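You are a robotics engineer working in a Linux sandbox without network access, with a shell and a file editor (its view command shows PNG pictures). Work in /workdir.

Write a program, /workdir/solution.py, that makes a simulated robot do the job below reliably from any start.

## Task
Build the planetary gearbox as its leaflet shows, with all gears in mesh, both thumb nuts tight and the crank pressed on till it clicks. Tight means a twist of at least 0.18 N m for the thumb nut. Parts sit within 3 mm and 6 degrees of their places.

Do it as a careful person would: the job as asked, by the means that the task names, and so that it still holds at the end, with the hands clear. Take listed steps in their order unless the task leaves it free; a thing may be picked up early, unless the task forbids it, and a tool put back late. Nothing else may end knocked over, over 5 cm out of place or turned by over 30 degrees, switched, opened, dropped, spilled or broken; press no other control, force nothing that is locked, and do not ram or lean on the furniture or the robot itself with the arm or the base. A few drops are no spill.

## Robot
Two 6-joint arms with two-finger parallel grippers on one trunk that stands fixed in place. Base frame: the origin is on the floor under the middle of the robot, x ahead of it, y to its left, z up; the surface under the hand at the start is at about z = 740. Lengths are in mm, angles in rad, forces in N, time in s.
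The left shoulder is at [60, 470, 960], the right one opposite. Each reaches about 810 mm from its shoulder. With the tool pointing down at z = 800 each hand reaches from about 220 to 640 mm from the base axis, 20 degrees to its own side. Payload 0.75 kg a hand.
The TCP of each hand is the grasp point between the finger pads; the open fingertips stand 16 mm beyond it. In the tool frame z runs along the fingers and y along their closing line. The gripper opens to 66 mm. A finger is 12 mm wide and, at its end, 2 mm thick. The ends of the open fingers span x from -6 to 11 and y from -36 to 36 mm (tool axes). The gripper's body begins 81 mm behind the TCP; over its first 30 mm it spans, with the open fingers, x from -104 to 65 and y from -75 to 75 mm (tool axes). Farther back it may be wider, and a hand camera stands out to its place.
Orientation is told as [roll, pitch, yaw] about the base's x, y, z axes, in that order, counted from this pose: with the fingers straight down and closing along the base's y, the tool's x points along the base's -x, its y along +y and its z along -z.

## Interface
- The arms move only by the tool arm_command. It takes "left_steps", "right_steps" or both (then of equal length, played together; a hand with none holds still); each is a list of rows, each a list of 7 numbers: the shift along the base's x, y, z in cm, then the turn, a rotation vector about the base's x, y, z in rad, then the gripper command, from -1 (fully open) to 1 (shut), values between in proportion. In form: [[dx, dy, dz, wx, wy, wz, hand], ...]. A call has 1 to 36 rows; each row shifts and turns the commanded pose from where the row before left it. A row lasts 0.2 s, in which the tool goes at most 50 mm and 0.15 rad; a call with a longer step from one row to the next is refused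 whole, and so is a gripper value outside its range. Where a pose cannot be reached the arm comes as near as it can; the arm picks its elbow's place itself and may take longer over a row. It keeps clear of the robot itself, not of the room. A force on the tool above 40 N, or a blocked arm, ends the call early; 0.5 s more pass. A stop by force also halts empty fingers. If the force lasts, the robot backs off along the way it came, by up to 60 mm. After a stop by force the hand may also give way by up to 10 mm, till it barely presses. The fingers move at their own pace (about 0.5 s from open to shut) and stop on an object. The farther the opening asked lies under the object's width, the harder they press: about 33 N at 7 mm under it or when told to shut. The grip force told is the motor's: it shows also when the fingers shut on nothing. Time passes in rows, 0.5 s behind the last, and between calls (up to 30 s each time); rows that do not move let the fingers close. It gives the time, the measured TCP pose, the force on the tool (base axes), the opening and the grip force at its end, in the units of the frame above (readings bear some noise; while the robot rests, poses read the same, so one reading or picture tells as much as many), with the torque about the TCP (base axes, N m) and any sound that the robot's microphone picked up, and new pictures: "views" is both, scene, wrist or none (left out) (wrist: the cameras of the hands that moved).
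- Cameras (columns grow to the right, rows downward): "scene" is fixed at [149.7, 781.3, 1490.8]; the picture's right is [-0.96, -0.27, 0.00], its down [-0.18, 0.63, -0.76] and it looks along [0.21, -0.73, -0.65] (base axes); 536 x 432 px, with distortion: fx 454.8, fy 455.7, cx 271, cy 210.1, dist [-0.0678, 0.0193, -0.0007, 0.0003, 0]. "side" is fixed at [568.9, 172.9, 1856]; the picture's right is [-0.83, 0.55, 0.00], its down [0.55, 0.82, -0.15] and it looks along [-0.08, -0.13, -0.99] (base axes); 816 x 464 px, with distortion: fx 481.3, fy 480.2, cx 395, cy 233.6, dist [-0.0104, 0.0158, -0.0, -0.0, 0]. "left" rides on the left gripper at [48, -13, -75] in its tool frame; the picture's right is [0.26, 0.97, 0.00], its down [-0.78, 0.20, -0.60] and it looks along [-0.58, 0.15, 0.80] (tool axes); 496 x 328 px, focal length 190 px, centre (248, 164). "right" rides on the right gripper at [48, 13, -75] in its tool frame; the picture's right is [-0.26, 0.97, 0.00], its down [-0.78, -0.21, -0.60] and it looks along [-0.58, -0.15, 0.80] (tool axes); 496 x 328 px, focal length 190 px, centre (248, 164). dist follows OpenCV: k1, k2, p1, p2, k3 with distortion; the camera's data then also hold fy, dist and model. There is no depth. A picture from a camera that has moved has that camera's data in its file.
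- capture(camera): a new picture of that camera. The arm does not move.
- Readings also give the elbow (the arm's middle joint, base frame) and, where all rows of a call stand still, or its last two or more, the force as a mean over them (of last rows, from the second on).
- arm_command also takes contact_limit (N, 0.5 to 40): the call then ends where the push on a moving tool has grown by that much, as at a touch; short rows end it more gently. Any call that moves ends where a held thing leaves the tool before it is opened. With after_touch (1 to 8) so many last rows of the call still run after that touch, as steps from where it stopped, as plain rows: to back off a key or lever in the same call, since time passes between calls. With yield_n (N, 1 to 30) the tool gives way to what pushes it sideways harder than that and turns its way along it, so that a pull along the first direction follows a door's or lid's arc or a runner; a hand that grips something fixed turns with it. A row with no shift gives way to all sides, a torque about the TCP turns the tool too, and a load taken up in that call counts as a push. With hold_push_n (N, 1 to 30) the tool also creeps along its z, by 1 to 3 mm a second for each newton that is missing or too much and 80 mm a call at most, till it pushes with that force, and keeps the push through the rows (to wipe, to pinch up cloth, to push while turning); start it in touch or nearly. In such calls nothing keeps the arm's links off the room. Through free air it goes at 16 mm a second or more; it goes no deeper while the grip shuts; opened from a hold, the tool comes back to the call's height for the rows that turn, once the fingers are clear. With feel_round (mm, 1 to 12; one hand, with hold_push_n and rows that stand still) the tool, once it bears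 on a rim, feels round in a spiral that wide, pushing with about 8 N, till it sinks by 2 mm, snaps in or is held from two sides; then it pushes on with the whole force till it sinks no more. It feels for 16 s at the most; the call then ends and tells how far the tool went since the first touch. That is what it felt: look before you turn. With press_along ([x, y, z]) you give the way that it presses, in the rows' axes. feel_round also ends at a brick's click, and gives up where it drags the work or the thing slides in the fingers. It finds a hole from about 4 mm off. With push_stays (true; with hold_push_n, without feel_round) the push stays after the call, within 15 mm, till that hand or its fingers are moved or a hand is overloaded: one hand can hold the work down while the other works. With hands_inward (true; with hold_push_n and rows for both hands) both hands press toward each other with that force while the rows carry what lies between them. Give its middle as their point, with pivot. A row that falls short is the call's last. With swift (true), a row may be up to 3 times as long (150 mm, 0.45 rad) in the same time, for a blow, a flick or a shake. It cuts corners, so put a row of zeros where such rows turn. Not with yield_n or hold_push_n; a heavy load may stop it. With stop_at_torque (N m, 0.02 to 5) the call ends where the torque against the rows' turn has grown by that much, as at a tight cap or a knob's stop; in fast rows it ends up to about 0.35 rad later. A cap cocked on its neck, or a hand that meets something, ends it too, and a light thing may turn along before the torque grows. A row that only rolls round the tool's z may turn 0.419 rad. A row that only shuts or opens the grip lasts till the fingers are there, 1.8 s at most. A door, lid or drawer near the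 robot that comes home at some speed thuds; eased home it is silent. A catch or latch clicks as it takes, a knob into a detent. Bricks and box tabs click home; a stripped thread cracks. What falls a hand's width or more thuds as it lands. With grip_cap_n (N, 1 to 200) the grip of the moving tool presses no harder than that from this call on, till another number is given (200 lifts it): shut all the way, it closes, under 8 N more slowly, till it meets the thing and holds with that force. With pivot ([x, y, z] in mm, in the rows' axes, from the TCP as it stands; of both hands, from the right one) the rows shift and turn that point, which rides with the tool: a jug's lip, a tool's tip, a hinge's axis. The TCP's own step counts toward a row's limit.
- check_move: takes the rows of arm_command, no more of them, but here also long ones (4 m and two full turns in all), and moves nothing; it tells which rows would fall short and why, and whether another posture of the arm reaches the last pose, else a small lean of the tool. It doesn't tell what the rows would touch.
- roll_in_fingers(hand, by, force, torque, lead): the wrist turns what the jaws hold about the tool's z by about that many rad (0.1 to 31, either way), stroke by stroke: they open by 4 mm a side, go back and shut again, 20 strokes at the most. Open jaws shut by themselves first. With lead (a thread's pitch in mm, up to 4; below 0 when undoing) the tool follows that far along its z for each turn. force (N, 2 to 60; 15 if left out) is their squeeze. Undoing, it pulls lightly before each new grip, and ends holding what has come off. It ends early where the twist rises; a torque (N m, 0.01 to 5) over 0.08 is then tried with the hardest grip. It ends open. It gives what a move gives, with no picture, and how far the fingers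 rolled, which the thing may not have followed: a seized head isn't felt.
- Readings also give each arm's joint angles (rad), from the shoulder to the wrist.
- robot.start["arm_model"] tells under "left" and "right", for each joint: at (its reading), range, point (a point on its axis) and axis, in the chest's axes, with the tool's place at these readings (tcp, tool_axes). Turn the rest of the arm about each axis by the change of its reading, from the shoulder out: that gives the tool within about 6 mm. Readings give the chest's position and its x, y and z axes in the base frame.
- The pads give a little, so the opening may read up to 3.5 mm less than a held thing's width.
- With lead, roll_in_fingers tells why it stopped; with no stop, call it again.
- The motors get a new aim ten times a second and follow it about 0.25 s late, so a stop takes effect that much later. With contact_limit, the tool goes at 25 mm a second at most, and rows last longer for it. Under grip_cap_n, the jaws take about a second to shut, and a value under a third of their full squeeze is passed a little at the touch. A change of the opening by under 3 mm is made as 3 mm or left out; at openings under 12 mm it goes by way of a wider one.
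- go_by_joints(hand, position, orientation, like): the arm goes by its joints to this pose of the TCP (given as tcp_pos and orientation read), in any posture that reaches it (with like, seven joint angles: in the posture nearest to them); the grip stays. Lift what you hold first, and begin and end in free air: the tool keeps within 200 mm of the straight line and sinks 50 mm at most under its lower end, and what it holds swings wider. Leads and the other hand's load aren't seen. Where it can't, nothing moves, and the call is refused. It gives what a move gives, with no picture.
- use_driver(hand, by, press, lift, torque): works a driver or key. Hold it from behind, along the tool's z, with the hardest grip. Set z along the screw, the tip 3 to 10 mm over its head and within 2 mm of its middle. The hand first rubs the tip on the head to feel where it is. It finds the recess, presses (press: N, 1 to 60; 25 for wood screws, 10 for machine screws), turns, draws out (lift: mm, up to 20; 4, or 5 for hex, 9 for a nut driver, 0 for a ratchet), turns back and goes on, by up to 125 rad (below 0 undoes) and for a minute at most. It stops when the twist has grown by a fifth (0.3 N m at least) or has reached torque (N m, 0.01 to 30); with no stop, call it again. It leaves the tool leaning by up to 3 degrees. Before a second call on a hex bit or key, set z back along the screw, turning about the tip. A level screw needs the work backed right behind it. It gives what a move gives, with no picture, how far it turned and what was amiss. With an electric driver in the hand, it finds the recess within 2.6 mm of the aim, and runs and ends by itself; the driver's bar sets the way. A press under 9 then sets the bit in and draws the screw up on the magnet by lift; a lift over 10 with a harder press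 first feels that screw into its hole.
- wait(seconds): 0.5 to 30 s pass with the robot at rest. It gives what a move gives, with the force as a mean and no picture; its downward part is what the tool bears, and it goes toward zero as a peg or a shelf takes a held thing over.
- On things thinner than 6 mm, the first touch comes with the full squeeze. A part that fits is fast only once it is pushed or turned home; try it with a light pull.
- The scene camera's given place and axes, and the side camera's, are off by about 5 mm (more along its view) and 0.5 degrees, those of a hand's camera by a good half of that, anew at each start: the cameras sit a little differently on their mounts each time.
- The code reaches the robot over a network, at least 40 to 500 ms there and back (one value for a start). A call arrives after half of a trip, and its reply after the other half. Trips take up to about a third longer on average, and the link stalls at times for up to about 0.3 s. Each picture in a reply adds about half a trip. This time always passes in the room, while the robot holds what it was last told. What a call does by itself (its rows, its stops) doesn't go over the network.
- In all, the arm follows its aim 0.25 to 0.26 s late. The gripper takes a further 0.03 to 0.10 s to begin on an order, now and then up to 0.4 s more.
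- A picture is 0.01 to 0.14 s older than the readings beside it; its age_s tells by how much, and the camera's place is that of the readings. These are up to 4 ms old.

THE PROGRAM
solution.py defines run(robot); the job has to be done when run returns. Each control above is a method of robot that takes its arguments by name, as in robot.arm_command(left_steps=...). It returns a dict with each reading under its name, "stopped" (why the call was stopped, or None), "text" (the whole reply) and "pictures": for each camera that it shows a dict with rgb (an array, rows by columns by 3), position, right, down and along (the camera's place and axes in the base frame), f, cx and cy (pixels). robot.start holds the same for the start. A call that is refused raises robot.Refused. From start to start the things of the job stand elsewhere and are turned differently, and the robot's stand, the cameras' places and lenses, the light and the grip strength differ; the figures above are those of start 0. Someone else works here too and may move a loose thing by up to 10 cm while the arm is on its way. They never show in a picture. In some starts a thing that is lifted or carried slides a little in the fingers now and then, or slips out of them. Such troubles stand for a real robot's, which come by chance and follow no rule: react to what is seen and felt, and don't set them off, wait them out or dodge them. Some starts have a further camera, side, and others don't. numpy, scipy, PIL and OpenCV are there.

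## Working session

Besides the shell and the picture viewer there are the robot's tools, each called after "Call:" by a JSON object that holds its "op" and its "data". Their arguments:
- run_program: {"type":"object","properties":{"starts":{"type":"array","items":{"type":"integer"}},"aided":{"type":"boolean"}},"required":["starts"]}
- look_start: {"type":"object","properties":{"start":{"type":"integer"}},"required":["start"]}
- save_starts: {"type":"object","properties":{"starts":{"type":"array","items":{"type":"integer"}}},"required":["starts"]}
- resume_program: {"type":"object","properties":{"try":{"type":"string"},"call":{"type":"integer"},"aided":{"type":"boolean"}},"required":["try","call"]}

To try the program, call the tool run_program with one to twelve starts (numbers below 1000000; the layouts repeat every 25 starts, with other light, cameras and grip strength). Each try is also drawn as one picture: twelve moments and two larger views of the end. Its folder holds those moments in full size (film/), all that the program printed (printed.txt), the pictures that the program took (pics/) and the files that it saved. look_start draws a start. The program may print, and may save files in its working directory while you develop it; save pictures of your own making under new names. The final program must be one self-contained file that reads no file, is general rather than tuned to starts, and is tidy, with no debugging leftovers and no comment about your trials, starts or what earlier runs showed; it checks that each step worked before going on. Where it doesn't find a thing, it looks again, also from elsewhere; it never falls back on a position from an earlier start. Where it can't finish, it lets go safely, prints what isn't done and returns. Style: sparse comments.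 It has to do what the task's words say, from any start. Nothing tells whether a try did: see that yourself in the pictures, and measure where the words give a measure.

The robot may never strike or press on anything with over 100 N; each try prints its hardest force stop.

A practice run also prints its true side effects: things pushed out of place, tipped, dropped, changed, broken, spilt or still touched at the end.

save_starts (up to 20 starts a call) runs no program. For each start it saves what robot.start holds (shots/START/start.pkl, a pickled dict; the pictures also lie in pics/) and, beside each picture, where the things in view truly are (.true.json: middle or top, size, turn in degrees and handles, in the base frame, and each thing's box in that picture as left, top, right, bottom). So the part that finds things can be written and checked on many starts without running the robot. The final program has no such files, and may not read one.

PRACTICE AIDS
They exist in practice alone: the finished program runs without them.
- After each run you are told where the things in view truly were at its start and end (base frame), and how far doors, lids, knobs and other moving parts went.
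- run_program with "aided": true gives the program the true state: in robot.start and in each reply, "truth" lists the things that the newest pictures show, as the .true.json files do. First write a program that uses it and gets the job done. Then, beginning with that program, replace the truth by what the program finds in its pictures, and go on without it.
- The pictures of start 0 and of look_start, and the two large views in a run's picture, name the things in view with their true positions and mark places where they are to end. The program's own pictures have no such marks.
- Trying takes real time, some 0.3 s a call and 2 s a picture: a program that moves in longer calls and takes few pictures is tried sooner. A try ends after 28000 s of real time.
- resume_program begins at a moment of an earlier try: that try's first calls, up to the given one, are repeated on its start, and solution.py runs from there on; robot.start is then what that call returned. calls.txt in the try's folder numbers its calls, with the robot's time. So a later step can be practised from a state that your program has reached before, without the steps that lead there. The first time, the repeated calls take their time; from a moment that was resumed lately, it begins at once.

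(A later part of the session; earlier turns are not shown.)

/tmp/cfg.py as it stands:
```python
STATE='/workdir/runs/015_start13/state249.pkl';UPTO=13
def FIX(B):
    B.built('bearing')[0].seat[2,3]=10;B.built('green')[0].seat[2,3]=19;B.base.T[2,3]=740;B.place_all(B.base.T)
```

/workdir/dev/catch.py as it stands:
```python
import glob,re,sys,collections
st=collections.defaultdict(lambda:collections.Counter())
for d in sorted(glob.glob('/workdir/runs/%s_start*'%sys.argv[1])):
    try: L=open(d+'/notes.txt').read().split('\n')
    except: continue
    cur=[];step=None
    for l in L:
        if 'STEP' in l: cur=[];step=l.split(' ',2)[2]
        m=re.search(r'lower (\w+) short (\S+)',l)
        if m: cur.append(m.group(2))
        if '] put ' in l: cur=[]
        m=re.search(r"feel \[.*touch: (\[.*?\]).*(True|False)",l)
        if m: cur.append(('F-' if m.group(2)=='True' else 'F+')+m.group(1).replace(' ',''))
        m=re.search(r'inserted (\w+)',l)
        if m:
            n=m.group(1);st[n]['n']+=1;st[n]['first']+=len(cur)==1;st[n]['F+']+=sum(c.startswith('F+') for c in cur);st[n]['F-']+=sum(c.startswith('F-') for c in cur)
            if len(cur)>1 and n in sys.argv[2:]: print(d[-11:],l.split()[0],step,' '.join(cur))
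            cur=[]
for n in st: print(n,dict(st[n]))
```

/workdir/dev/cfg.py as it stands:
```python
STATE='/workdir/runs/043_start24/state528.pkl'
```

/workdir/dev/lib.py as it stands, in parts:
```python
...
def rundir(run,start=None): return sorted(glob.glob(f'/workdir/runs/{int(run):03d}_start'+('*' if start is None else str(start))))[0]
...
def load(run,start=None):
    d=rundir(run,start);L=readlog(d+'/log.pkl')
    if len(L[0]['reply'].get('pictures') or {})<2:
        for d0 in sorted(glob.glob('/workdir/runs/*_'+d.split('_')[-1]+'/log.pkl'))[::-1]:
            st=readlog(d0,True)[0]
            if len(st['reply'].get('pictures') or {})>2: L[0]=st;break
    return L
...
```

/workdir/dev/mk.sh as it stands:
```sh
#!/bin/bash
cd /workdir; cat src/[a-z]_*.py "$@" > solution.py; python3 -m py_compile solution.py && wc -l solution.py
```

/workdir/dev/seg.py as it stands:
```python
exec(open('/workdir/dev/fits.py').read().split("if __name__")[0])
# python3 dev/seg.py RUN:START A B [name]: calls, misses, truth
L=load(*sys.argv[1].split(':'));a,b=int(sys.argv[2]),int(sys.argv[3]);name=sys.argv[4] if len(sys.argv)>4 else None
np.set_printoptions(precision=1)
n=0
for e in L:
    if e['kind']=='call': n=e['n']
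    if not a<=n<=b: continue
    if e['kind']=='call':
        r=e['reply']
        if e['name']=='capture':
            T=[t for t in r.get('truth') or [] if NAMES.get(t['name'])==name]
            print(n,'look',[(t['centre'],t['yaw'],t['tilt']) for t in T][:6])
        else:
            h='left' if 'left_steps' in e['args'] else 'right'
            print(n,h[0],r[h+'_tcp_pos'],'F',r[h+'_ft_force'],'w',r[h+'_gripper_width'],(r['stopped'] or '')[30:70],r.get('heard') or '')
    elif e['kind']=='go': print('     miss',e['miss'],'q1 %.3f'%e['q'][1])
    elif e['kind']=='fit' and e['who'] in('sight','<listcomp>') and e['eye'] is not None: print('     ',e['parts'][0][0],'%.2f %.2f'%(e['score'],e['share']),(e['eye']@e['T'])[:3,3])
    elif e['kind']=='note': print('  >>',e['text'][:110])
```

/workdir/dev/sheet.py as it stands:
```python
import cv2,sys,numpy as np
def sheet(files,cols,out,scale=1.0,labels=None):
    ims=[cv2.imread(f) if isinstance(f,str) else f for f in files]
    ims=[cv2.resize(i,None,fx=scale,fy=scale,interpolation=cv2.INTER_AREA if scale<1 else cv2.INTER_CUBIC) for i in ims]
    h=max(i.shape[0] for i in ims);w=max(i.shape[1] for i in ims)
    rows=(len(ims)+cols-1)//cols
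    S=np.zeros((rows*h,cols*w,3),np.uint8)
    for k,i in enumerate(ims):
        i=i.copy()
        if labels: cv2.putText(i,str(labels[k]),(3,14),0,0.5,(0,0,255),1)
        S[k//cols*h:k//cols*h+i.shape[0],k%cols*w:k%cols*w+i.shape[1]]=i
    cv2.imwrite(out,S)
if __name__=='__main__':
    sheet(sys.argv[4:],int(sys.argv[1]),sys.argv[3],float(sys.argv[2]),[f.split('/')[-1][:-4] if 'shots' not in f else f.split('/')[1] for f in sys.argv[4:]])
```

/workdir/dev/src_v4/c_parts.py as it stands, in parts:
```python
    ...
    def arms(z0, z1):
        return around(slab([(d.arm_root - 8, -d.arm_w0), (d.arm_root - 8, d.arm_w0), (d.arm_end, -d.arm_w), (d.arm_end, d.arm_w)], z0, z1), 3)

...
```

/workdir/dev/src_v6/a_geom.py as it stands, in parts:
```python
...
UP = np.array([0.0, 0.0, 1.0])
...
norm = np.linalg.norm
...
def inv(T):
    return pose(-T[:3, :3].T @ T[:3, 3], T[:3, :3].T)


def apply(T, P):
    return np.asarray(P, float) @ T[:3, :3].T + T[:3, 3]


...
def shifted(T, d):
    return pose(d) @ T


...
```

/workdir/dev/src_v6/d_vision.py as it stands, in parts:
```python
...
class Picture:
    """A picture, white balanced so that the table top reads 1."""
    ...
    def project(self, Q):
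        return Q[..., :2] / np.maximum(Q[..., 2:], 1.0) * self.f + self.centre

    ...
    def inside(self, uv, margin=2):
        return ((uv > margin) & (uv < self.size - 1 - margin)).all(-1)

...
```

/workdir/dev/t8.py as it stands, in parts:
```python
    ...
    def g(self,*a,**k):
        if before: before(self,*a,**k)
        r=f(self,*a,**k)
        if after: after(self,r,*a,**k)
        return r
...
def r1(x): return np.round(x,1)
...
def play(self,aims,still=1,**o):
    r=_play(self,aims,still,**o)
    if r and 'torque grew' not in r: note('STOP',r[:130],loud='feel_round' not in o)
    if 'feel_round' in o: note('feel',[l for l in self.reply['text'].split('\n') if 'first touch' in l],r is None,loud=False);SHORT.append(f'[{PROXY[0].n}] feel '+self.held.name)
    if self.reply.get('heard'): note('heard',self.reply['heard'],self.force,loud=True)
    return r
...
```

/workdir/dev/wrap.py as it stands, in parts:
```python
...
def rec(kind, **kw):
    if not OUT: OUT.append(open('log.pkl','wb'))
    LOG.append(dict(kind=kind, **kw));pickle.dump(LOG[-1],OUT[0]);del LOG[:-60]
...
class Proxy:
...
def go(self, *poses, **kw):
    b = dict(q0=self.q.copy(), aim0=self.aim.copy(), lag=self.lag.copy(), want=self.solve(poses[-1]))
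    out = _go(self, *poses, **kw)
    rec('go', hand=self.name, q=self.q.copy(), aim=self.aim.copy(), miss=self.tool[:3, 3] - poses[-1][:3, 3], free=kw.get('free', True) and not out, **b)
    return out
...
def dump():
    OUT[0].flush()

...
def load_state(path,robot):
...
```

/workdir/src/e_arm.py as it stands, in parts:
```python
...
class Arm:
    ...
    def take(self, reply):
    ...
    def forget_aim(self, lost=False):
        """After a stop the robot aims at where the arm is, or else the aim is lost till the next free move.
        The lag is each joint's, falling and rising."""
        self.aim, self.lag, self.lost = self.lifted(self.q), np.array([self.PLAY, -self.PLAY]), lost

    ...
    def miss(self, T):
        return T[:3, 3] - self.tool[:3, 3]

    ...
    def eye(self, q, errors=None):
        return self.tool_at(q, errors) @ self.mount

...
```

Call:
{"op": "resume_program", "data": {"try": "043_start24", "call": 583, "aided": true}}

```text
start 24: the program ran to its end; ended at 1370 s after 4 calls; force stops 0; side effects: gb planet5 is still touched; picture: runs/044_start24/film.png
truly, at the start (base frame, mm): gearbox base middle [617.0, 36.0, 786.0], turned 168.0 degrees; thrust bearing middle [424.0, -60.0, 744.0], turned 24.0 degrees; pulley carrier middle [756.0, -325.0, 755.0], turned -53.0 degrees; geared carrier middle [474.0, -154.0, 756.0], turned 9.0 degrees; ring gear middle [646.0, 209.0, 750.0], turned 24.0 degrees; ring gear middle [461.0, 202.0, 750.0], turned -4.0 degrees; planet gear middle [691.0, -169.0, 747.0], turned -167.0 degrees; planet gear middle [358.0, -91.0, 747.0], turned -120.0 degrees; planet gear middle [490.0, -334.0, 747.0], turned -67.0 degrees; planet gear middle [567.0, -284.0, 747.0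], turned -101.0 degrees; planet gear middle [546.0, -96.0, 747.0], turned -167.0 degrees; planet gear middle [483.0, 64.0, 747.0], turned 73.0 degrees; sun gear middle [314.0, -162.0, 758.0], turned 93.0 degrees; bridge bar middle [374.0, 46.0, 744.0], turned 142.0 degrees; thumb nut middle [652.0, 375.0, 747.0], turned -136.0 degrees; thumb nut middle [520.0, 383.0, 747.0], turned 174.0 degrees
truly, at the end (base frame, mm): gearbox base middle [371.0, 0.0, 786.0], turned -161.0 degrees; thrust bearing middle [371.0, 0.0, 754.0], turned 13.0 degrees; pulley carrier middle [377.0, -4.0, 774.0], turned -41.0 degrees; geared carrier middle [375.0, 6.0, 792.0], turned 51.0 degrees; ring gear middle [370.0, 0.0, 801.0], turned 19.0 degrees; ring gear middle [370.0, 0.0, 781.0], turned 19.0 degrees; planet gear middle [691.0, -169.0, 747.0], turned -167.0 degrees; planet gear middle [343.0, -9.0, 783.0], turned -145.0 degrees; planet gear middle [394.0, -19.0, 783.0], turned -118.0 degrees; planet gear middle [381.0, -28.0, 803.0], turned -56.0 degrees; planet gear middle [342.0, 0.0, 840.0], turned -38.0 degrees; planet gear middle [377.0, 30.0, 783.0], turned -147.0 degrees; sun gear middle [314.0, -162.0, 758.0], turned 93.0 degrees; bridge bar middle [456.0, 328.0, 744.0], turned 161.0 degrees; thumb nut middle [652.0, 375.0, 747.0], turned -136.0 degrees; thumb nut middle [520.0, 383.0, 747.0], turned 174.0 degrees
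at [342.5   3.2 826.7] [-0.6  1.4  6.1]
stopped in row 2 (right hand): the force on the tool changed by as much as was asked; the commanded pose now lies on the row's line, as far along as the tool got [342.7   3.7 826.8] [1.  1.1 0.4]
5 [0.4 1.  1.2] [ 4.   7.  -1.7]
15 [1.5 3.2 3.9] [ 0.   0.2 -2.7]
30 [2.5 2.7 4.3] [ 0.7  0.8 -2.6]
```

```bash
cd /workdir; cat > dev/txt2.py <<'E'
exec(open('/workdir/dev/lib.py').read())
f=open(rundir(*sys.argv[1].split(':'))+'/log.pkl','rb');ns=list(map(int,sys.argv[2:]))
while True:
    try: e=pickle.load(f)
    except EOFError: break
    if e['kind']=='call' and (e['n'] in ns or (not ns and e['reply'].get('stopped') and 'torque' in e['reply']['stopped'])):
        print(e['n'],{k:v for k,v in e['args'].items() if 'steps' not in k},'\n   '.join(l for l in e['reply']['text'].split('\n') if not any(w in l for w in('_tcp','_orient','_ft_','_grip','_finger','joint','elbow','chest'))))
        if not ns: break
E
python3 dev/txt2.py 043:24 523 583 600; python3 dev/txt2.py 043:19 190; python3 dev/txt2.py 043:1
```

```text
523 {'hold_push_n': 5, 'feel_round': 4} t: 1200.2
   left_mean force: [0.88, -0.16, -0.21]
   right_mean force: [-2.35, -1.23, 6.15]
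   the right tool went since the first touch: [-0.5, 1.3, -12.0]
   stopped in row 5 (right hand): it sank and bears again, or is held from two sides; the commanded pose is now the measured one
583 {'hold_push_n': 5, 'feel_round': 4} t: 1363.1
   left_mean force: [0.0, -0.05, -0.03]
   right_mean force: [0.13, 0.17, 7.15]
   the right tool went since the first touch: [-2.8, -9.9, 0.1]
600 {'hold_push_n': 5, 'feel_round': 4} t: 1431.6
   left_mean force: [0.04, -0.04, 0.03]
   right_mean force: [0.02, -0.22, 6.97]
   the right tool went since the first touch: [0.2, -4.6, -0.1]
190 {'hold_push_n': 5, 'feel_round': 4} t: 439.2
   left_mean force: [0.45, 0.02, -0.17]
   right_mean force: [0.99, 0.82, 6.08]
   the right tool went since the first touch: [-3.3, -6.3, -0.2]
704 {'stop_at_torque': 0.12} t: 1512.9
   stopped in row 32 (left hand): the torque grew by the amount asked; the commanded pose is now the measured one
```

```bash
cd /workdir; cat > dev/x1.py <<'E'

def run(robot):
    robot=PROXY[0]=Proxy(robot);rec('start',reply=robot.start)
    job=load_state(STATE,robot);arm=job.arms[1];arm.take(robot.start);arm.grip=1.0
    print('at',r1(arm.reading[:3,3]),arm.force,arm.q[5])
    arm.forget_aim()
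    for a in (0.03,-0.03):
        r=arm.play([arm.aim+np.eye(6)[5]*a*k/4 for k in range(1,5)],stop_at_torque=0.02)
        print(r,r1(arm.reading[:3,3]),arm.force,arm.q[5])
        if r: break
    T=arm.tool
    for z in (5,15,30):
        arm.go(shifted(T,z*UP),pace=8,free=False);print(z,r1(arm.miss(shifted(T,z*UP))),arm.force)
    dump()
E
dev/mk.sh dev/wrap.py dev/t8.py dev/x1.py dev/cfg.py
```

```text
1959 solution.py
```

Call:
{"op": "resume_program", "data": {"try": "043_start24", "call": 583}}

```text
start 24: the program ran to its end; ended at 1374 s after 5 calls; force stops 0; side effects: gb planet5 is still touched; picture: runs/045_start24/film.png
truly, at the start (base frame, mm): gearbox base middle [617.0, 36.0, 786.0], turned 168.0 degrees; thrust bearing middle [424.0, -60.0, 744.0], turned 24.0 degrees; pulley carrier middle [756.0, -325.0, 755.0], turned -53.0 degrees; geared carrier middle [474.0, -154.0, 756.0], turned 9.0 degrees; ring gear middle [646.0, 209.0, 750.0], turned 24.0 degrees; ring gear middle [461.0, 202.0, 750.0], turned -4.0 degrees; planet gear middle [691.0, -169.0, 747.0], turned -167.0 degrees; planet gear middle [358.0, -91.0, 747.0], turned -120.0 degrees; planet gear middle [490.0, -334.0, 747.0], turned -67.0 degrees; planet gear middle [567.0, -284.0, 747.0], turned -101.0 degrees; planet gear middle [546.0, -96.0, 747.0], turned -167.0 degrees; planet gear middle [483.0, 64.0, 747.0], turned 73.0 degrees; sun gear middle [314.0, -162.0, 758.0], turned 93.0 degrees; bridge bar middle [374.0, 46.0, 744.0], turned 142.0 degrees; thumb nut middle [652.0, 375.0, 747.0], turned -136.0 degrees; thumb nut middle [520.0, 383.0, 747.0], turned 174.0 degrees
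truly, at the end (base frame, mm): gearbox base middle [371.0, 0.0, 786.0], turned -161.0 degrees; pulley carrier middle [377.0, -4.0, 774.0], turned -39.0 degrees; geared carrier middle [375.0, 6.0, 792.0], turned 57.0 degrees; ring gear middle [371.0, 0.0, 801.0], turned 19.0 degrees; ring gear middle [371.0, 0.0, 781.0], turned 19.0 degrees; planet gear middle [691.0, -169.0, 747.0], turned -167.0 degrees; planet gear middle [343.0, -10.0, 783.0], turned -149.0 degrees; planet gear middle [394.0, -19.0, 783.0], turned -122.0 degrees; planet gear middle [384.0, -26.0, 803.0], turned -72.0 degrees; planet gear middle [343.0, -8.0, 831.0], turned -39.0 degrees; planet gear middle [376.0, 30.0, 783.0], turned -149.0 degrees; sun gear middle [314.0, -162.0, 758.0], turned 93.0 degrees; bridge bar middle [456.0, 328.0, 744.0], turned 161.0 degrees; thumb nut middle [652.0, 375.0, 747.0], turned -136.0 degrees; thumb nut middle [520.0, 383.0, 747.0], turned 174.0 degrees; hand crank middle [498.0, -232.0, 750.0], turned -178.0 degrees
at [342.5   3.2 826.7] [-0.6  1.4  6.1] -1.7120847710981566
None [342.5   1.9 827. ] [0.2 1.  6.1] -1.690871754312363
None [342.9   2.1 826.7] [2.7 7.5 7.9] -1.701572062153811
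5 [-0.4  4.8  4.4] [4.4 8.8 0.9]
15 [ 1.3  7.5 12.8] [ 1.8  3.1 -2.5]
30 [ 0.8  8.8 13.4] [ 0.  -0.2 -2.7]
```

```bash
cd /workdir; python3 dev/catch.py '0[34][0-9]' sun nut | cut -c1-200; grep -h "inserted sun" runs/04[013]*/notes.txt | cut -c1-60 | tr '\n' ' '; cat dev/sunph.py
```

```text
/031_start1 [627] 13 the sun 7.8 F+[-1.6,-1.2,-9.6]
/031_start3 [767] 13 the sun 14.4 F-[-1.1,-5.3,-1.3] 13.1 F-[0.6,0.1,-0.1] 12.6 F+[-2.5,-3.7,-13.9]
/031_start3 [1006] 17 the nut 8.0 F-[-9.7,5.6,-0.4]
/032_start5 [624] 13 the sun 12.0 F+[-3.0,2.1,-13.1]
/032_start9 [596] 13 the sun 11.6 F+[-0.9,-2.1,-13.6]
/032_start9 [667] 15 the nut 5.5 F+[-0.6,-0.2,-6.3]
035_start10 [814] 13 the sun 11.5 F+[-2.0,-3.8,-5.4] 11.5 F+[-1.4,-2.7,-13.3]
035_start12 [902] 13 the sun 12.2 F+[-1.8,0.1,-13.4]
035_start12 [1046] 15 the nut 3.7 F+[-0.5,0.8,-5.6]
035_start14 [619] 13 the sun 11.6 F+[-1.6,-2.8,-13.7]
035_start22 [722] 13 the sun 7.0 F+[-1.1,-1.3,-8.1]
/035_start6 [735] 15 the nut 3.4 F-[-3.6,10.8,-0.4] -10.9
040_start11 [542] 13 the sun 13.8 F-[0.1,0.1,-1.4] 12.4 F-[4.1,1.5,-4.2] 13.6 F-[2.9,4.7,-0.7] 10.5 F-[1.3,-1.1,0.3] 13.2 F+[-1.5,-1.7,-12.7]
/041_start0 [841] 13 the sun 8.6 F+[2.2,-2.1,-14.1]
041_start15 [672] 13 the sun 11.4 F+[0.9,2.7,-5.2] -0.3
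041_start18 [505] 13 the sun 12.7 F+[-1.1,2.3,-13.4]
043_start20 [606] 13 the sun 12.0 F+[0.0,-2.0,-13.3]
/043_start3 [574] 13 the sun 11.7 F+[-1.9,-1.7,-5.7] 12.5 F+[-2.7,-1.8,-13.9]
bearing {'n': 37, 'first': 31, 'F+': 4, 'F-': 2}
green {'n': 34, 'first': 28, 'F+': 5, 'F-': 1}
ring {'n': 61, 'first': 49, 'F+': 10, 'F-': 1}
planet {'n': 175, 'first': 125, 'F+': 40, 'F-': 21}
red {'n': 28, 'first': 24, 'F+': 4, 'F-': 1}
sun {'n': 26, 'first': 12, 'F+': 16, 'F-': 6}
bridge {'n': 26, 'first': 16, 'F+': 14, 'F-': 0}
nut {'n': 52, 'first': 48, 'F+': 2, 'F-': 2}
crank {'n': 23, 'first': 23, 'F+': 0, 'F-': 0}
[542] inserted sun [-0.4  0.5  0.3] [453] inserted sun [ 0.2 -0.6 -0.3] [610] inserted sun [ 1.2  0.8 -0.1] [841] inserted sun [ 2.5 -1.5 -5.6] [672] inserted sun [ 1.3  1.3 -0.3] [512] inserted sun [ 0.1 -1.2 -1.2] [610] inserted sun [-0.6  0.1 -2.3] [505] inserted sun [ 1.5  3.3 -0.9] [596] inserted sun [-0.4 -0.9 -1.2] [534] inserted sun [-0.7 -0.8 -1.6] [588] inserted sun [-0.4  0.  -1.3] [606] inserted sun [ 2.1 -1.4 -1.6] [574] inserted sun [-0.5  0.9 -1.3] exec(open('/workdir/dev/lib.py').read())
np.set_printoptions(precision=1)
for rs in sys.argv[1:]:
    f=open(rundir(*rs.split(':'))+'/log.pkl','rb');tr=None
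    while True:
        try: e=pickle.load(f)
        except EOFError: break
        if e['kind']=='call' and e['name']=='capture': tr=e['reply'].get('truth') or [];n=e['n']
        if e['kind']=='note' and ('lower sun' in e['text'] or 'stands sun' in e['text']) and tr:
            g=lambda nm:[t for t in tr if NAMES.get(t['name'])==nm]
            b=g('base')[0];s=g('sun');r=g('red')
            P=[t for t in g('planet') if t['centre'][2]>795]
            out=[]
            if not s: continue
            s=s[0]
            for p in P:
                a=np.degrees(np.arctan2(p['centre'][1]-b['centre'][1],p['centre'][0]-b['centre'][0]))
                out.append((round(float(wrap((s['yaw']+p['yaw']-2*a-15)*DEG,PI/6)/DEG),1),round(float(wrap((p['yaw']-b['yaw']-15+2*(a-b['yaw']))*DEG,PI/6)/DEG),1)))
            print(rs,n,'sun off',np.array(s['centre'][:2])-b['centre'][:2],'tilt',s['tilt'],'sun-4c',r and round(float(wrap((s['yaw']-b['yaw']-4*(r[0]['yaw']-b['yaw']))*DEG,PI/6)/DEG),1),'mesh,ring',out,e['text'][:40])
```

```bash
cd /workdir; grep -H "lower sun" runs/043_start{20,3}/notes.txt runs/040_start11/notes.txt runs/041_start{18,15}/notes.txt | cut -c1-110; cat > dev/at.py <<'E'
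exec(open('/workdir/dev/lib.py').read())
# at.py RUN:START N: write dev/cfg.py with the state before, and the last aim
d=rundir(*sys.argv[1].split(':'));N=int(sys.argv[2]);f=open(d+'/log.pkl','rb');n=0
while True:
    try: e=pickle.load(f)
    except EOFError: break
    if e['kind']=='call':
        n=e['n']
        if n>N: break
    if e['kind']=='go': g=e
s=max(x for x in (int(p.split('state')[-1][:-4]) for p in glob.glob(d+'/state*.pkl')) if x<=N)
open('/workdir/dev/cfg.py','w').write(f"STATE='{d}/state{s}.pkl';HAND={int(g['hand']=='right')};AIM=np.array({g['aim'].tolist()});LAG=np.array({g['lag'].tolist()});WANT=np.array({g['want'].tolist()})\n")
E
cat > dev/x1.py <<'E'

def run(robot):
    robot=PROXY[0]=Proxy(robot);rec('start',reply=robot.start)
    job=load_state(STATE,robot);arm=job.arms[HAND];arm.take(robot.start);arm.grip=1.0;arm.aim,arm.lag,arm.lost=AIM,LAG,False
    print('at',r1(arm.reading[:3,3]),arm.force,round(arm.q[5],3))
    for a in (0.1,-0.2,0.3,-0.4,0.2):
        r=arm.play([arm.aim+np.eye(6)[5]*a*k/4 for k in range(1,5)])
        print(a,r1(arm.reading[:3,3]),arm.force,round(arm.q[5],3),round(arm.twist,2))
    dump()
E
python3 dev/at.py 043:20 605; dev/mk.sh dev/wrap.py dev/t8.py dev/x1.py dev/cfg.py
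```

```text
runs/043_start20/notes.txt:[571] lower sun short -0.8 miss [-0.8 -1.1] F [-2.1 -1.9  7. ]
runs/043_start20/notes.txt:[605] lower sun short 12.0 miss [-0.9 -1.2] F [ 0.3 -0.3  9.3]
runs/043_start3/notes.txt:[560] lower sun short 11.7 miss [-0.4 -2.7] F [0.2 0.2 9.6]
runs/043_start3/notes.txt:[573] lower sun short 12.5 miss [-1.7 -1.9] F [ 2.   1.2 11.9]
runs/040_start11/notes.txt:[478] lower sun short 13.8 miss [-1.8 -1.9] F [ 1.2  3.3 12.3]
runs/040_start11/notes.txt:[492] lower sun short 12.4 miss [-0.1 -1.1] F [-0.1 -0.1 11.3]
runs/040_start11/notes.txt:[506] lower sun short 13.6 miss [-1.2 -1.8] F [-0.2 -2.2  8.4]
runs/040_start11/notes.txt:[521] lower sun short 10.5 miss [-1.4 -2.5] F [ 0.6 -0.7 10.7]
runs/040_start11/notes.txt:[541] lower sun short 13.2 miss [-0.9 -1.8] F [-1.8 -1.9  8.4]
runs/041_start18/notes.txt:[504] lower sun short 12.7 miss [-0.8 -1.1] F [-1.8 -4.4  8.8]
runs/041_start15/notes.txt:[656] lower sun short 11.4 miss [-0.5 -0.8] F [-2.5 -3.3  7.6]
runs/041_start15/notes.txt:[672] lower sun short -0.3 miss [-0.3 -1.7] F [ 2.4  2.4 -2. ]
1954 solution.py
```

Call:
{"op": "resume_program", "data": {"try": "043_start20", "call": 605}}

```text
start 20: the program ran to its end; ended at 1258 s after 5 calls; force stops 0; side effects: gb sun is still touched; picture: runs/046_start20/film.png
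truly, at the start (base frame, mm): gearbox base middle [381.0, 130.0, 786.0], turned 67.0 degrees; thrust bearing middle [307.0, 258.0, 744.0], turned 96.0 degrees; pulley carrier middle [430.0, -40.0, 755.0], turned 3.0 degrees; geared carrier middle [553.0, 86.0, 756.0], turned -33.0 degrees; ring gear middle [524.0, 326.0, 750.0], turned 1.0 degrees; ring gear middle [333.0, 398.0, 750.0], turned 122.0 degrees; planet gear middle [411.0, -164.0, 747.0], turned 169.0 degrees; planet gear middle [240.0, -169.0, 747.0], turned 71.0 degrees; planet gear middle [223.0, -95.0, 747.0], turned 76.0 degrees; planet gear middle [505.0, -264.0, 747.0], turned 61.0 degrees; planet gear middle [247.0, 130.0, 747.0], turned -42.0 degrees; planet gear middle [373.0, -262.0, 747.0], turned -106.0 degrees; sun gear middle [566.0, -109.0, 758.0], turned -168.0 degrees; bridge bar middle [269.0, -28.0, 744.0], turned -7.0 degrees; thumb nut middle [512.0, 454.0, 747.0], turned -150.0 degrees; thumb nut middle [548.0, 205.0, 747.0], turned -75.0 degrees
truly, at the end (base frame, mm): gearbox base middle [343.0, -12.0, 786.0], turned 45.0 degrees; thrust bearing middle [344.0, -12.0, 754.0], turned 23.0 degrees; pulley carrier middle [350.0, -10.0, 774.0], turned 13.0 degrees; geared carrier middle [348.0, -17.0, 792.0], turned -49.0 degrees; ring gear middle [343.0, -11.0, 801.0], turned 45.0 degrees; ring gear middle [343.0, -11.0, 781.0], turned 45.0 degrees; planet gear middle [323.0, 10.0, 783.0], turned -178.0 degrees; planet gear middle [354.0, 17.0, 802.0], turned -174.0 degrees; planet gear middle [363.0, -35.0, 802.0], turned -171.0 degrees; planet gear middle [372.0, -5.0, 783.0], turned 63.0 degrees; planet gear middle [313.0, -17.0, 802.0], turned 157.0 degrees; planet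 gear middle [335.0, -40.0, 783.0], turned -58.0 degrees; sun gear middle [344.0, -11.0, 819.0], turned -155.0 degrees; bridge bar middle [420.0, -96.0, 744.0], turned 33.0 degrees; thumb nut middle [512.0, 454.0, 747.0], turned -150.0 degrees; thumb nut middle [548.0, 205.0, 747.0], turned -75.0 degrees
at [347.8 -13.1 839.5] [-0.5 -0.7  9.3] -0.005
0.1 [348.7 -14.1 839.1] [ 2.5  0.8 12.8] 0.093 0.12
-0.2 [348.3 -14.6 832.2] [-0.8 -1.6  1.2] -0.092 -0.02
0.3 [348.8 -14.9 832. ] [ 1.  -0.1  1.9] 0.195 0.02
-0.4 [348.2 -14.3 831.5] [-1.9 -1.6  1.1] -0.195 -0.04
0.2 [348.5 -14.5 831.3] [ 1.2 -0.6  1.6] -0.01 0.06
```

```bash
cd /workdir; cat > dev/stage.py <<'E'
exec(open('/workdir/dev/lib.py').read())
# best stage scores by picture
for rs in sys.argv[1:]:
    f=open(rundir(*rs.split(':'))+'/log.pkl','rb');S={};step=''
    while True:
        try: e=pickle.load(f)
        except EOFError: break
        if e['kind']=='note' and 'STEP' in e['text']: step=e['text'].split()[2]
        if e['kind']=='fit' and e['spread'][0]==0.3: S.setdefault((step,e['n']),[]).append(e['score'])
    out='';last=None
    for (st,n),s in S.items():
        if st!=last: out+=f' |{st}:';last=st
        out+=' %d'%(100*max(s))+('(%+d)'%(np.argmax(s[:19])-9) if abs(np.argmax(s[:19])-9)>3 else '')
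    print(rs,out)
E
python3 dev/stage.py 043:24 043:1 043:2 043:3 043:20 041:0 041:18 041:21 | cut -c1-420; cat src/d_vision.py | sed -n '1,160p'
```

```text
043:24  |3: 56 |4: 45 52 54 47 |5: 55 58 57 59 |6: 41 43 43 44 |7: 49 56 54 55 |8: 44 41 44 53 |9: 59 54 48 50 |10: 32 32 32 48(+4) |11: 45 42 40 17(+6) 17(+7) 16(+6) 14(+9) 14(+9) 16(+9) 10(+9) 13 10(+9) 11(+6) 12(+7) 10(+6) 7(+9) 7(+9) 6(+9) 14(-7) 10(-9) 9(-8) 9(+9) 9 9 9
043:1  |3: 60 |4: 41 46 53 41 39 46 49 |5: 54 65 61 57 |6: 51 52 57 60 |7: 52 52 49 52 |8: 49 46 48 50 |9: 49 49 46 48 |10: 49 49 53 54 |11: 57 59 59 56 |12: 49 39 32 48 |13: 43 41 46
043:2  |3: 57 |4: 60 60 61 57 |5: 42 46 44 49 |6: 34 38 38 51 |7: 49 52 54 42 |8: 51 48 51 47 46 44 49 |9: 52 52 50 49 |10: 55 53 52 55 |11: 54 54 48 53 |12: 47 48 46 49 |13: 49 48 49
043:3  |3: 46 |4: 29 30 30 29 |5: 35 38 49 56 |6: 38 37 37 51 |7: 49 53 52 50 |8: 50 45 44 56 |9: 50 47 49 49 |10: 60 60 57 59 |11: 48 52 47 42 |12: 40 39 39 46 |13: 43 43 43 41 42 39
043:20  |3: 57 |4: 51 59 61 57 60 58 63 62 60 63 |5: 39 22 26 50 |6: 51 58 56 59 |7: 51 51 51 50 |8: 55 51 54 57 |9: 53 53 55 54 |10: 55 54 52 50 |11: 48 44 40 54 |12: 49 44 42 44(-4) 46 42 41 40 38 38 |13: 39 38 36
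041:0  |3: 60 |4: 53 55 62 58 67 63 66 56 58 50 48 47 11 15(-5) 10(-4) 64(-5) 54 54 61 57 62 64 60 67 64 63 |5: 52 53 50 57 |6: 45 49 51 42 |7: 35 51 50 51 |8: 43 40 39 57 |9: 58 56 52 57 |10: 60 56 56 52 51 51 61 59 56 56 |11: 52 51 49 49 |12: 53 55 52 53 |13: 34 34 31
041:18  |3: 48 |4: 39 45 51 50 |5: 48 35 38 57 |6: 28 37 43 55 56 57 58 |7: 50 52 52 43 |8: 41 37 48 52 |9: 54 54 56 53 |10: 57 60 59 58 61 58 53 |11: 47 41 36 47(-5) |12: 45 46 40 44 |13: 39 40 37
041:21  |3: 60 |4: 65 63 63 54 |5: 44 47 53 48(+6) 51 48 55 |6: 51 33 34 51 |7: 49 52 50 30(-9) 58 59 53(-6) |8: 51 57 56 51 |9: 52 53 53 51 |10: 30 39 45 49 |11: 49 53 56 54 |12: 49 47 49 51 |13: 46 46 46

# ---------------------------------------------------------------- pictures

def ramp(x, low, high):
    return np.clip((x - low) / (high - low), 0, 1)


def sample(image, uv):
    flat = uv.reshape(len(uv), -1, 2).astype(np.float32)
    out = cv2.remap(image, flat, None, cv2.INTER_LINEAR, borderMode=cv2.BORDER_REPLICATE)
    return out.reshape(uv.shape[:-1] + image.shape[2:])


def slopes(image):
    return np.dstack([cv2.Sobel(image, cv2.CV_32F, 1, 0), cv2.Sobel(image, cv2.CV_32F, 0, 1)]) / 8


class Picture:
    """A picture, white balanced so that the table top reads 1."""

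    def __init__(self, shot):
        self.shot, self.arm, self.q = shot, None, None
        self.read = pose(shot["position"], np.c_[shot["right"], shot["down"], shot["along"]])
        self.f, self.centre = shot["f"], np.array([shot["cx"], shot["cy"]]) - 0.5
        self.raw = shot["rgb"].astype(np.float32)
        self.size = np.array(self.raw.shape[1::-1])
        self.free = np.ones(self.raw.shape[:2], np.float32)
        self.balance(self.raw[::3, ::3].reshape(-1, 3))

    def balance(self, pixels):
        level = pixels.mean(1)
        grey = pixels[(np.ptp(pixels, axis=1) < 0.22 * level) & (level > 75) & (level < 235)]
        self.rgb = self.raw / (np.median(grey, 0) if len(grey) > 100 else np.full(3, 150, np.float32))
        self._paints = {}

    @property
    def eye(self):
        return self.arm.eye(self.q)

    def project(self, Q):
        return Q[..., :2] / np.maximum(Q[..., 2:], 1.0) * self.f + self.centre

    def rays(self, uv):
        uv = (np.asarray(uv, float) - self.centre) / self.f
        return unit(np.concatenate([uv, np.ones(uv.shape[:-1] + (1,))], -1))

    def inside(self, uv, margin=2):
        return ((uv > margin) & (uv < self.size - 1 - margin)).all(-1)

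    def hide(self, points):
        uv = self.project(apply(inv(self.eye), points))
        cv2.fillConvexPoly(self.free, cv2.convexHull(np.clip(uv, -3000, 3000).astype(np.int32)), 0)

    def paint(self, name):
        """How much each pixel looks like that paint, from 0 to 1."""
        if name not in self._paints:
            r, g, b = cv2.split(cv2.GaussianBlur(self.rgb, (0, 0), 0.6))
            top = np.maximum(np.maximum(r, g), b) + 0.08
            low = np.minimum(np.minimum(r, g), b)
            hue, tint = (g - b) / np.maximum(r - b, 0.02), (top - 0.08 - low) / top
            self._paints[name] = {
                "yellow": lambda: ramp((r - b) / top, 0.18, 0.38) * ramp(hue, 0.48, 0.6) * ramp(hue, 1.2, 1.05),
                "orange": lambda: ramp((r - b) / top, 0.25, 0.45) * ramp(hue, 0.15, 0.24) * ramp(hue, 0.58, 0.48),
                "red": lambda: ramp((r - g) / top, 0.15, 0.33) * ramp(hue, 0.24, 0.14),
                "green": lambda: ramp((g - r) / top, 0.12, 0.28) * ramp((g - b) / top, 0.08, 0.18),
                "blue": lambda: ramp((b - r) / top, 0.2, 0.38) * ramp((b - g) / top, 0.1, 0.2),
                "black": lambda: ramp(top, 0.9, 0.65) * ramp(tint, 0.4, 0.25),
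                "paper": lambda: ramp(low, 1.12, 1.3),
                "table": lambda: ramp(low, 0.5, 0.65) * ramp(low, 1.35, 1.18) * ramp(tint, 0.25, 0.15),
                "metal": lambda: cv2.dilate(ramp(norm(slopes(g), axis=2), 0.012, 0.04), np.ones((3, 3)))
                * ramp(cv2.blur(tint, (5, 5)), 0.26, 0.16) * ramp(cv2.blur(g, (7, 7)), 0.55, 0.7),
            }[name.split()[-1]]().astype(np.float32)
        return self._paints[name]


class Edges:
    """The places across a model's edges where the picture has an edge."""
    STEP, PEAKS = 0.5, 4

    def __init__(self, pic, T, parts, screens, reach):
        eye, found, whole = inv(T)[:3, 3], [], 1
        for shape, place in parts:
            P, along, out, border = shape.outline(apply(inv(place), eye))
            P, along, out = apply(place, P), along @ place[:3, :3].T, out @ place[:3, :3].T
            Q, whole = apply(T, P), whole + len(P)
            uv = pic.project(Q)
            keep = pic.inside(uv, 3) & (Q[:, 2] > 15)
            if keep.any():
                keep &= sample(pic.free, uv[:, None])[:, 0] > 0.5
            for other, spot in [*parts, *screens]:
                if spot is not place and keep.any():
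                    back = inv(spot)
                    keep[keep] = ~other.blocks_rays(apply(back, eye), apply(back, P[keep] + 0.7 * out[keep]))
            if keep.any():
                P, uv = P[keep], uv[keep]
                t = unit(pic.project(apply(T, P + 0.1 * along[keep])) - uv)
                n = t[:, ::-1] * [1, -1]
                n *= np.sign(((pic.project(apply(T, P + 0.1 * out[keep])) - uv) * n).sum(1) + 1e-9)[:, None]
                found.append((P, uv, n, *self._peaks(pic, uv, n, t, reach, shape.paint, border[keep])))
        self.count = sum(len(f[0]) for f in found)
        self.share = self.count / whole
        if found:
            self.P, self.uv, self.n, self.at, self.power, self.worth = map(np.concatenate, zip(*found))

    def _peaks(self, pic, uv, n, t, reach, paint, border):
        s = np.arange(-reach - 2, reach + 2.1, self.STEP)
        line = uv[:, None] + s[:, None] * n[:, None]
        colour = sum(sample(pic.rgb, line + k * t[:, None]) for k in (-0.7, 0, 0.7)) / 3
        slope = norm(colour[:, 2:] - colour[:, :-2], axis=2) / (2 * self.STEP * np.sqrt(3))
        slope = cv2.GaussianBlur(slope, (5, 1), 0.9)[:, 2:-2]
        power = slope ** 2 / (slope ** 2 + (0.035 * (colour[:, 3:-3].mean(2) + 0.3)) ** 2)
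        worth = np.ones(len(uv))
        if paint not in (None, "glossy black"):
            like = sample(pic.paint(paint), line)
            within, beyond = like[:, :-6], like[:, 6:]
            power *= np.where(border[:, None], 0.05 + 0.95 * within * (1 - 0.75 * beyond),
                              0.05 + 0.95 * np.maximum(within, beyond))
            worth[~border] = 0.6
        power *= (sample(pic.free, line[:, 3:-3]) > 0.5) & pic.inside(line[:, 3:-3], 1)
        a, b, c = slope[:, :-2], slope[:, 1:-1], slope[:, 2:]
        power = power[:, 1:-1] * ((b > a) & (b >= c)) * (0.5 + 0.5 * b / (b.max(1, keepdims=True) + 1e-6))
        at = s[4:-4] + self.STEP * np.clip(0.5 * (a - c) / np.minimum(a - 2 * b + c, -1e-9), -1, 1)
        best = np.argsort(-power, axis=1)[:, :self.PEAKS]
        return np.take_along_axis(at, best, 1), np.take_along_axis(power, best, 1), worth

    def pull(self, pic, T, width):
        """Residuals across the edges at pose T, their weights and their Jacobian."""
        Q = apply(T, self.P)
        gap = self.at - ((pic.project(Q) - self.uv) * self.n).sum(1)[:, None]
        w = self.power * np.exp(-0.5 * (gap / width) ** 2)
        mass = w.sum(1)
        residual = (w * gap).sum(1) / (mass + 1e-9)
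        g = np.c_[self.n, -(self.n * Q[:, :2]).sum(1) / Q[:, 2]] * (pic.f / Q[:, 2:]) @ T[:3, :3]
        return residual, self.worth * 1.2 * mass / (mass + 0.2), np.c_[g, np.cross(self.P, g)], w.max(1)


class Fit:
    def __init__(self, T, score=0.0, count=0, share=0.0, info=None):
        self.T, self.score, self.count, self.share = T, score, count, share
        self.info = np.zeros((6, 6)) if info is None else info


def fit_pose(pic, parts, T, spread, screens=(), reaches=(8, 4, 2), prior=None):
    """Fits rigidly joined (shape, place) parts to a picture. T takes their frame to the
    camera's; spread is its doubt in mm and rad along their axes. The screens, given in
    the camera's frame, only hide."""
    prior = T if prior is None else prior
    stiff = np.diag(np.asarray(spread, float) ** -2.0)
    for reach in reaches:
        edges = Edges(pic, T, parts, [(s, inv(T) @ place) for s, place in screens], reach + 1)
        if edges.count < 12:
            return Fit(T)
        for width in np.maximum(reach * np.array([0.6, 0.6, 0.5, 0.4, 0.3, 0.3]), 0.7):
            r, w, J, near = edges.pull(pic, T, width)
            w = w / (1 + 0.4 * width ** 2)
            info = J.T @ (J * w[:, None])
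            T = nudged(T, np.linalg.solve(info + stiff, J.T @ (w * r) + stiff @ offset(T, prior)))
    near = edges.pull(pic, T, 0.9)[3]
    return Fit(T, float(np.average(near, weights=edges.worth)), edges.count, edges.share, info)
```

```bash
cd /workdir; cat > dev/where.py <<'E'
exec(open('/workdir/dev/lib.py').read())
# where.py RUN:START A B x y z [n]: crops round a point, from the nearest pictures
d=rundir(*sys.argv[1].split(':'));A,B=int(sys.argv[2]),int(sys.argv[3]);P=np.array(sys.argv[4:7],float);N=int(sys.argv[7]) if len(sys.argv)>7 else 6
f=open(d+'/log.pkl','rb');out=[]
while True:
    try: e=pickle.load(f)
    except EOFError: break
    if e['kind']=='call' and e['n']>B: break
    if e['kind']=='call' and e['name']=='capture' and e['n']>=A:
        pic=Picture(e['reply']['pictures'][e['args']['camera']]);Q=apply(inv(pic.read),P);uv=pic.project(Q)
        if Q[2]>30 and pic.inside(uv,25) and uv[1]<200: out.append((norm(Q),e['n'],pic,uv,Q[2]))
out.sort(key=lambda o:o[0]);ims=[];lab=[]
for dist,n,pic,uv,z in out[:N]:
    r=float(os.environ.get('R',75))*190/z;s=210/r
    ims.append(cv2.warpAffine(pic.shot['rgb'],np.array([[s,0,210-s*uv[0]],[0,s,210-s*uv[1]]]),(420,420),flags=cv2.INTER_CUBIC));lab.append(f'{n} d{dist:.0f}')
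sheet(ims,3,'/workdir/dev/v/a.png',labels=lab)
E
python3 dev/where.py 043:23 175 305 327 -142 760 6; python3 dev/seg.py 043:23 174 176 | cut -c1-150 | grep -v "^      "
```

```text
174 r [413.6, -392.6, 767.5] F [0.4, -0.5, 7.6] w 52.4  
  >> [174] pick green right lean 0 at [ 410.8 -401.1  742.1] w 52.4 cost 1.6
175 r [351.5, -45.9, 875.0] F [0.5, 1.3, 0.5] w 0.0 : the held thing left the tool; the comm thud
  >> [175] STOP stopped in row 19 (right hand): the held thing left the tool; the commanded pose is now the measure
  >> [175] heard thud [0.5 1.3 0.5]
     miss [  6.8 -55.1  14.7] q1 0.667
  >> [175] TROUBLE the right arm was stopped on its way: stopped in row 19 (right hand): the held thing left the to
176 r [348.9, 2.2, 975.2] F [-4.3, -9.4, -2.6] w 65.9  
     miss [-1.7 -1.6 -0.8] q1 0.855
```

View /workdir/dev/v/a.png

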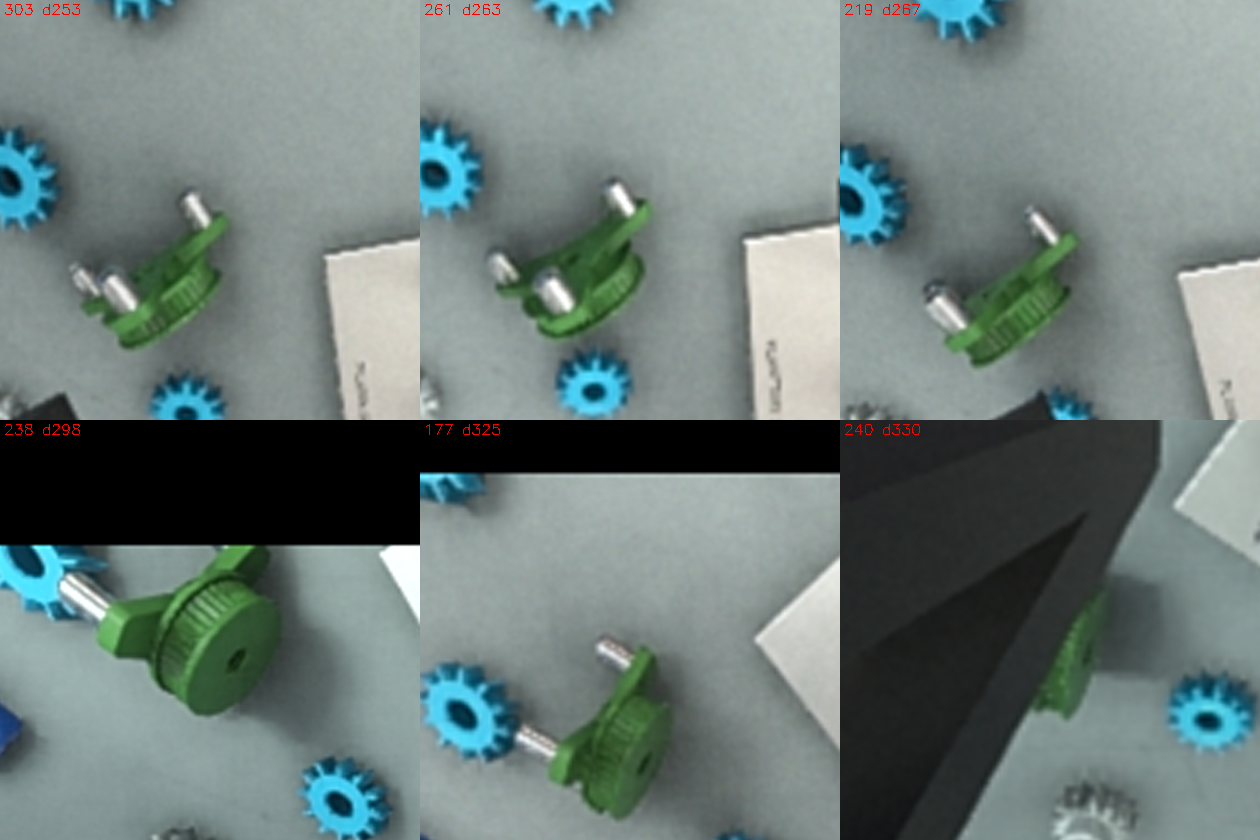

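```bash
cd /workdir; grep -H "slid" runs/0[34]*/notes.txt | sed 's/runs\///;s/\/notes.txt//' | cut -c1-90 | awk '{k=$3; c[k]++; if (k!="ring" || c[k]%3==0) print}' | head -60; grep -H "slid" runs/0[34]*/notes.txt | awk '{print $3}' | sort | uniq -c; python3 dev/slips.py '0[34]?' | cut -c1-200
```

```text
030_start1:[159] slid bearing [ 4.9  0.3 -2.6] [ 0.4 -5.1  0. ]
030_start2:[194] slid bearing [ 0.5 -0.3 -6.6] [-0.  11.5  0. ]
030_start2:[217] slid bearing [ 3.7 -0.3 -6.1] [ 0.6 -5.4 -0.1]
031_start2:[407] slid ring [-1.5  0.1 -0.1] [-0.1 -0.3 -1.6]
031_start2:[636] slid bridge [-0.6 -0.1 -0.5] [-0.   9.7  0.2]
031_start3:[697] slid sun [-0.4 -0.8 -3.5] [-1.8 -5.3 -0.5]
031_start3:[700] slid sun [-4.5  0.3  0.2] [ 0.1  5.7 -6.6]
031_start3:[733] slid sun [0.4 0.6 0. ] [ 1.1 -5.9 -2.5]
032_start7:[391] slid ring [-0.5 -0.2 -1. ] [-0.5 -4.3  2.8]
032_start8:[720] slid bridge [-0.6  0.3 -0.6] [ 0.5 -5.7 -0.2]
032_start9:[102] slid bearing [-1.4 -0.2 -3.6] [ 1.2 -0.3  0.2]
035_start10:[82] slid crank [-0.2 -0.4 -0.8] [ 0.7  3.9 -1. ]
035_start12:[369] slid ring [-0.7  0.4 -0.5] [-0.4  0.2  2.3]
035_start12:[994] slid bridge [-0.8  0.2 -0.6] [-0.2 -6.5  0.5]
035_start14:[660] slid bridge [1.6 0.1 0.3] [0.1 9.1 0.1]
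035_start22:[570] slid planet [-3.6 -0.4 -1.6] [ 0.  -1.   0.2]
035_start22:[761] slid bridge [ 1.  -0.3 -0.4] [-0.5  9.3 -0.3]
035_start24:[1097] slid planet [ 3.6 -0.1  3.3] [ -0.2 -22.1  -9.2]
035_start24:[1127] slid planet [ 2.  -0.2  0.1] [  3.8 -31.3   5.7]
035_start24:[1141] slid planet [0.1 0.2 0.9] [  1.  -12.5   1.8]
035_start6:[449] slid ring [-0.  -0.1 -0.1] [ 0.4 -0.1 -2.3]
035_start6:[708] slid nut [-0.9  0.3  3.4] [ -1.5 -13.9  -0.1]
040_start11:[485] slid sun [ 2.1  0.1 -0.8] [ 0.5 -7.  -1.9]
040_start11:[496] slid sun [ 0.2 -0.  -1.1] [-0.4 15.1 -0.8]
040_start11:[527] slid sun [-0.5 -0.3 -0.8] [-1.7 -5.8 -0. ]
040_start13:[444] slid sun [ 3.1 -0.3 -1.7] [-0.5  3.7 -3.7]
040_start24:[221] slid green [ 0.5 -0.   1.2] [ 0.  -8.2 -2.2]
040_start6:[378] slid red [ 0.1 -0.9  1.7] [-0.1 -9.3 -2. ]
041_start0:[97] slid bridge [0.5 0.1 6.3] [0.1 0.2 0.1]
041_start0:[160] slid sun [-1.5 -0.7  4.1] [ -1.4   5.1 -11.4]
041_start0:[305] slid ring [ 8.4 -0.1  1. ] [-0.5 -8.   5.3]
041_start0:[379] slid ring [-0.3 -0.  -2.1] [ 0.4 15.8 -0. ]
041_start0:[640] slid ring [ 0.3  0.2 -0.1] [-0.2  0.   1.6]
041_start15:[696] slid bridge [-0.9  0.3  0. ] [-0.1  5.6 -0.2]
041_start17:[407] slid red [ 2.1 -0.4  3.8] [-2.  -9.3  2.4]
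041_start18:[532] slid bridge [0.  0.1 0.1] [ 0.4 -7.5  0. ]
041_start18:[550] slid bridge [ 0.4 -0.  -0.2] [ 0.7 -8.2 -0. ]
043_start1:[572] slid bridge [ 0.1  0.2 -0. ] [ 0.3 -4.7  0.2]
043_start2:[219] slid ring [0.6 0.1 0.6] [-0.   0.   1.7]
043_start24:[216] slid green [ 2.4 -0.1 -1.1] [-0.4 -5.9 -1.6]
      4 bearing
     10 bridge
      1 crank
      2 green
      1 nut
      4 planet
      2 red
     26 ring
      8 sun
/030_start3 110 t 187.4 pick# 3 [109] pick bearing right lean -44 at [661.7 -75.1 735.7] w 19.2 cost 5 | row 3 ( at [ 630. -107.  771.] from [662. -84. 758.] None
      -> [([623.0, -100.0, 744.0], 0)]
035_start10 101 t 184.7 pick# 3 [100] pick ring left lean 0 at [384.4 129.5 740.7] w 10.9 cost 3.1 | row 5 ( at [339. 113. 803.] from [338. 112. 766.] None
      -> [([575.0, 127.0, 750.0], 0), ([387.0, 131.0, 750.0], 0)]
035_start10 506 t 775.4 pick# 14 [505] pick ring left lean 0 at [570.6 129.4 740.3] w 10.9 cost 3.6 | row 9 ( at [477.  95. 872.] from [524. 119. 764.] None
      -> [([496.0, 125.0, 750.0], 0), ([353.0, -4.0, 781.0], 0)]
035_start12 512 t 830.5 pick# 11 [511] pick red left lean 0 at [369.3 362.6 739.3] w 52.6 cost 1.6 | row 10  at [376. 300. 880.] from [378. 367. 771.] None
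      -> [([371.0, 370.0, 756.0], 0)]
035_start12 601 t 976.7 pick# 13 [600] pick ring left lean 0 at [443.8 247.  740.4] w 10.8 cost 3.0 | row 8 ( at [413. 200. 872.] from [415. 202. 765.] None
      -> [([371.0, 3.0, 781.0], 0), ([388.0, 196.0, 756.0], 6)]
041_start15 405 t 933.8 pick# 12 [404] pick ring left lean 0 at [555.5 162.4 741.4] w 10.7 cost 3.4 | row 7 ( at [503. 153. 868.] from [506. 153. 764.] None
      -> [([484.0, 154.0, 750.0], 0), ([348.0, -9.0, 781.0], 0)]
041_start15 457 t 1048.1 pick# 13 [456] pick ring left lean 0 at [486.  154.9 740.4] w 10.7 cost 3.1 | row 9 ( at [482. 182. 871.] from [498. 199. 763.] None
      -> [([496.0, 210.0, 750.0], 0), ([348.0, -9.0, 781.0], 0)]
041_start17 353 t 684.0 pick# 12 [352] pick red right lean 0 at [ 309.5 -155.2  739.1] w 52.4 cost 1.5 | row 16  at [342.  -3. 865.] from [ 301. -160.  770.] None
      -> [([350.0, -104.0, 761.0], 21)]
041_start19 210 t 445.6 pick# 5 [209] pick green right lean 0 at [ 570.6 -153.9  740.3] w 52.0 cost 3. | row 6 ( at [ 559. -169.  872.] from [ 564. -165.  770.] None
      -> [([481.0, -150.0, 756.0], 180)]
043_start23 175 t 353.0 pick# 6 [174] pick green right lean 0 at [ 410.8 -401.1  742.1] w 52.4 cost 1. | row 19  at [352. -46. 875.] from [ 414. -393.  768.] thud
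```

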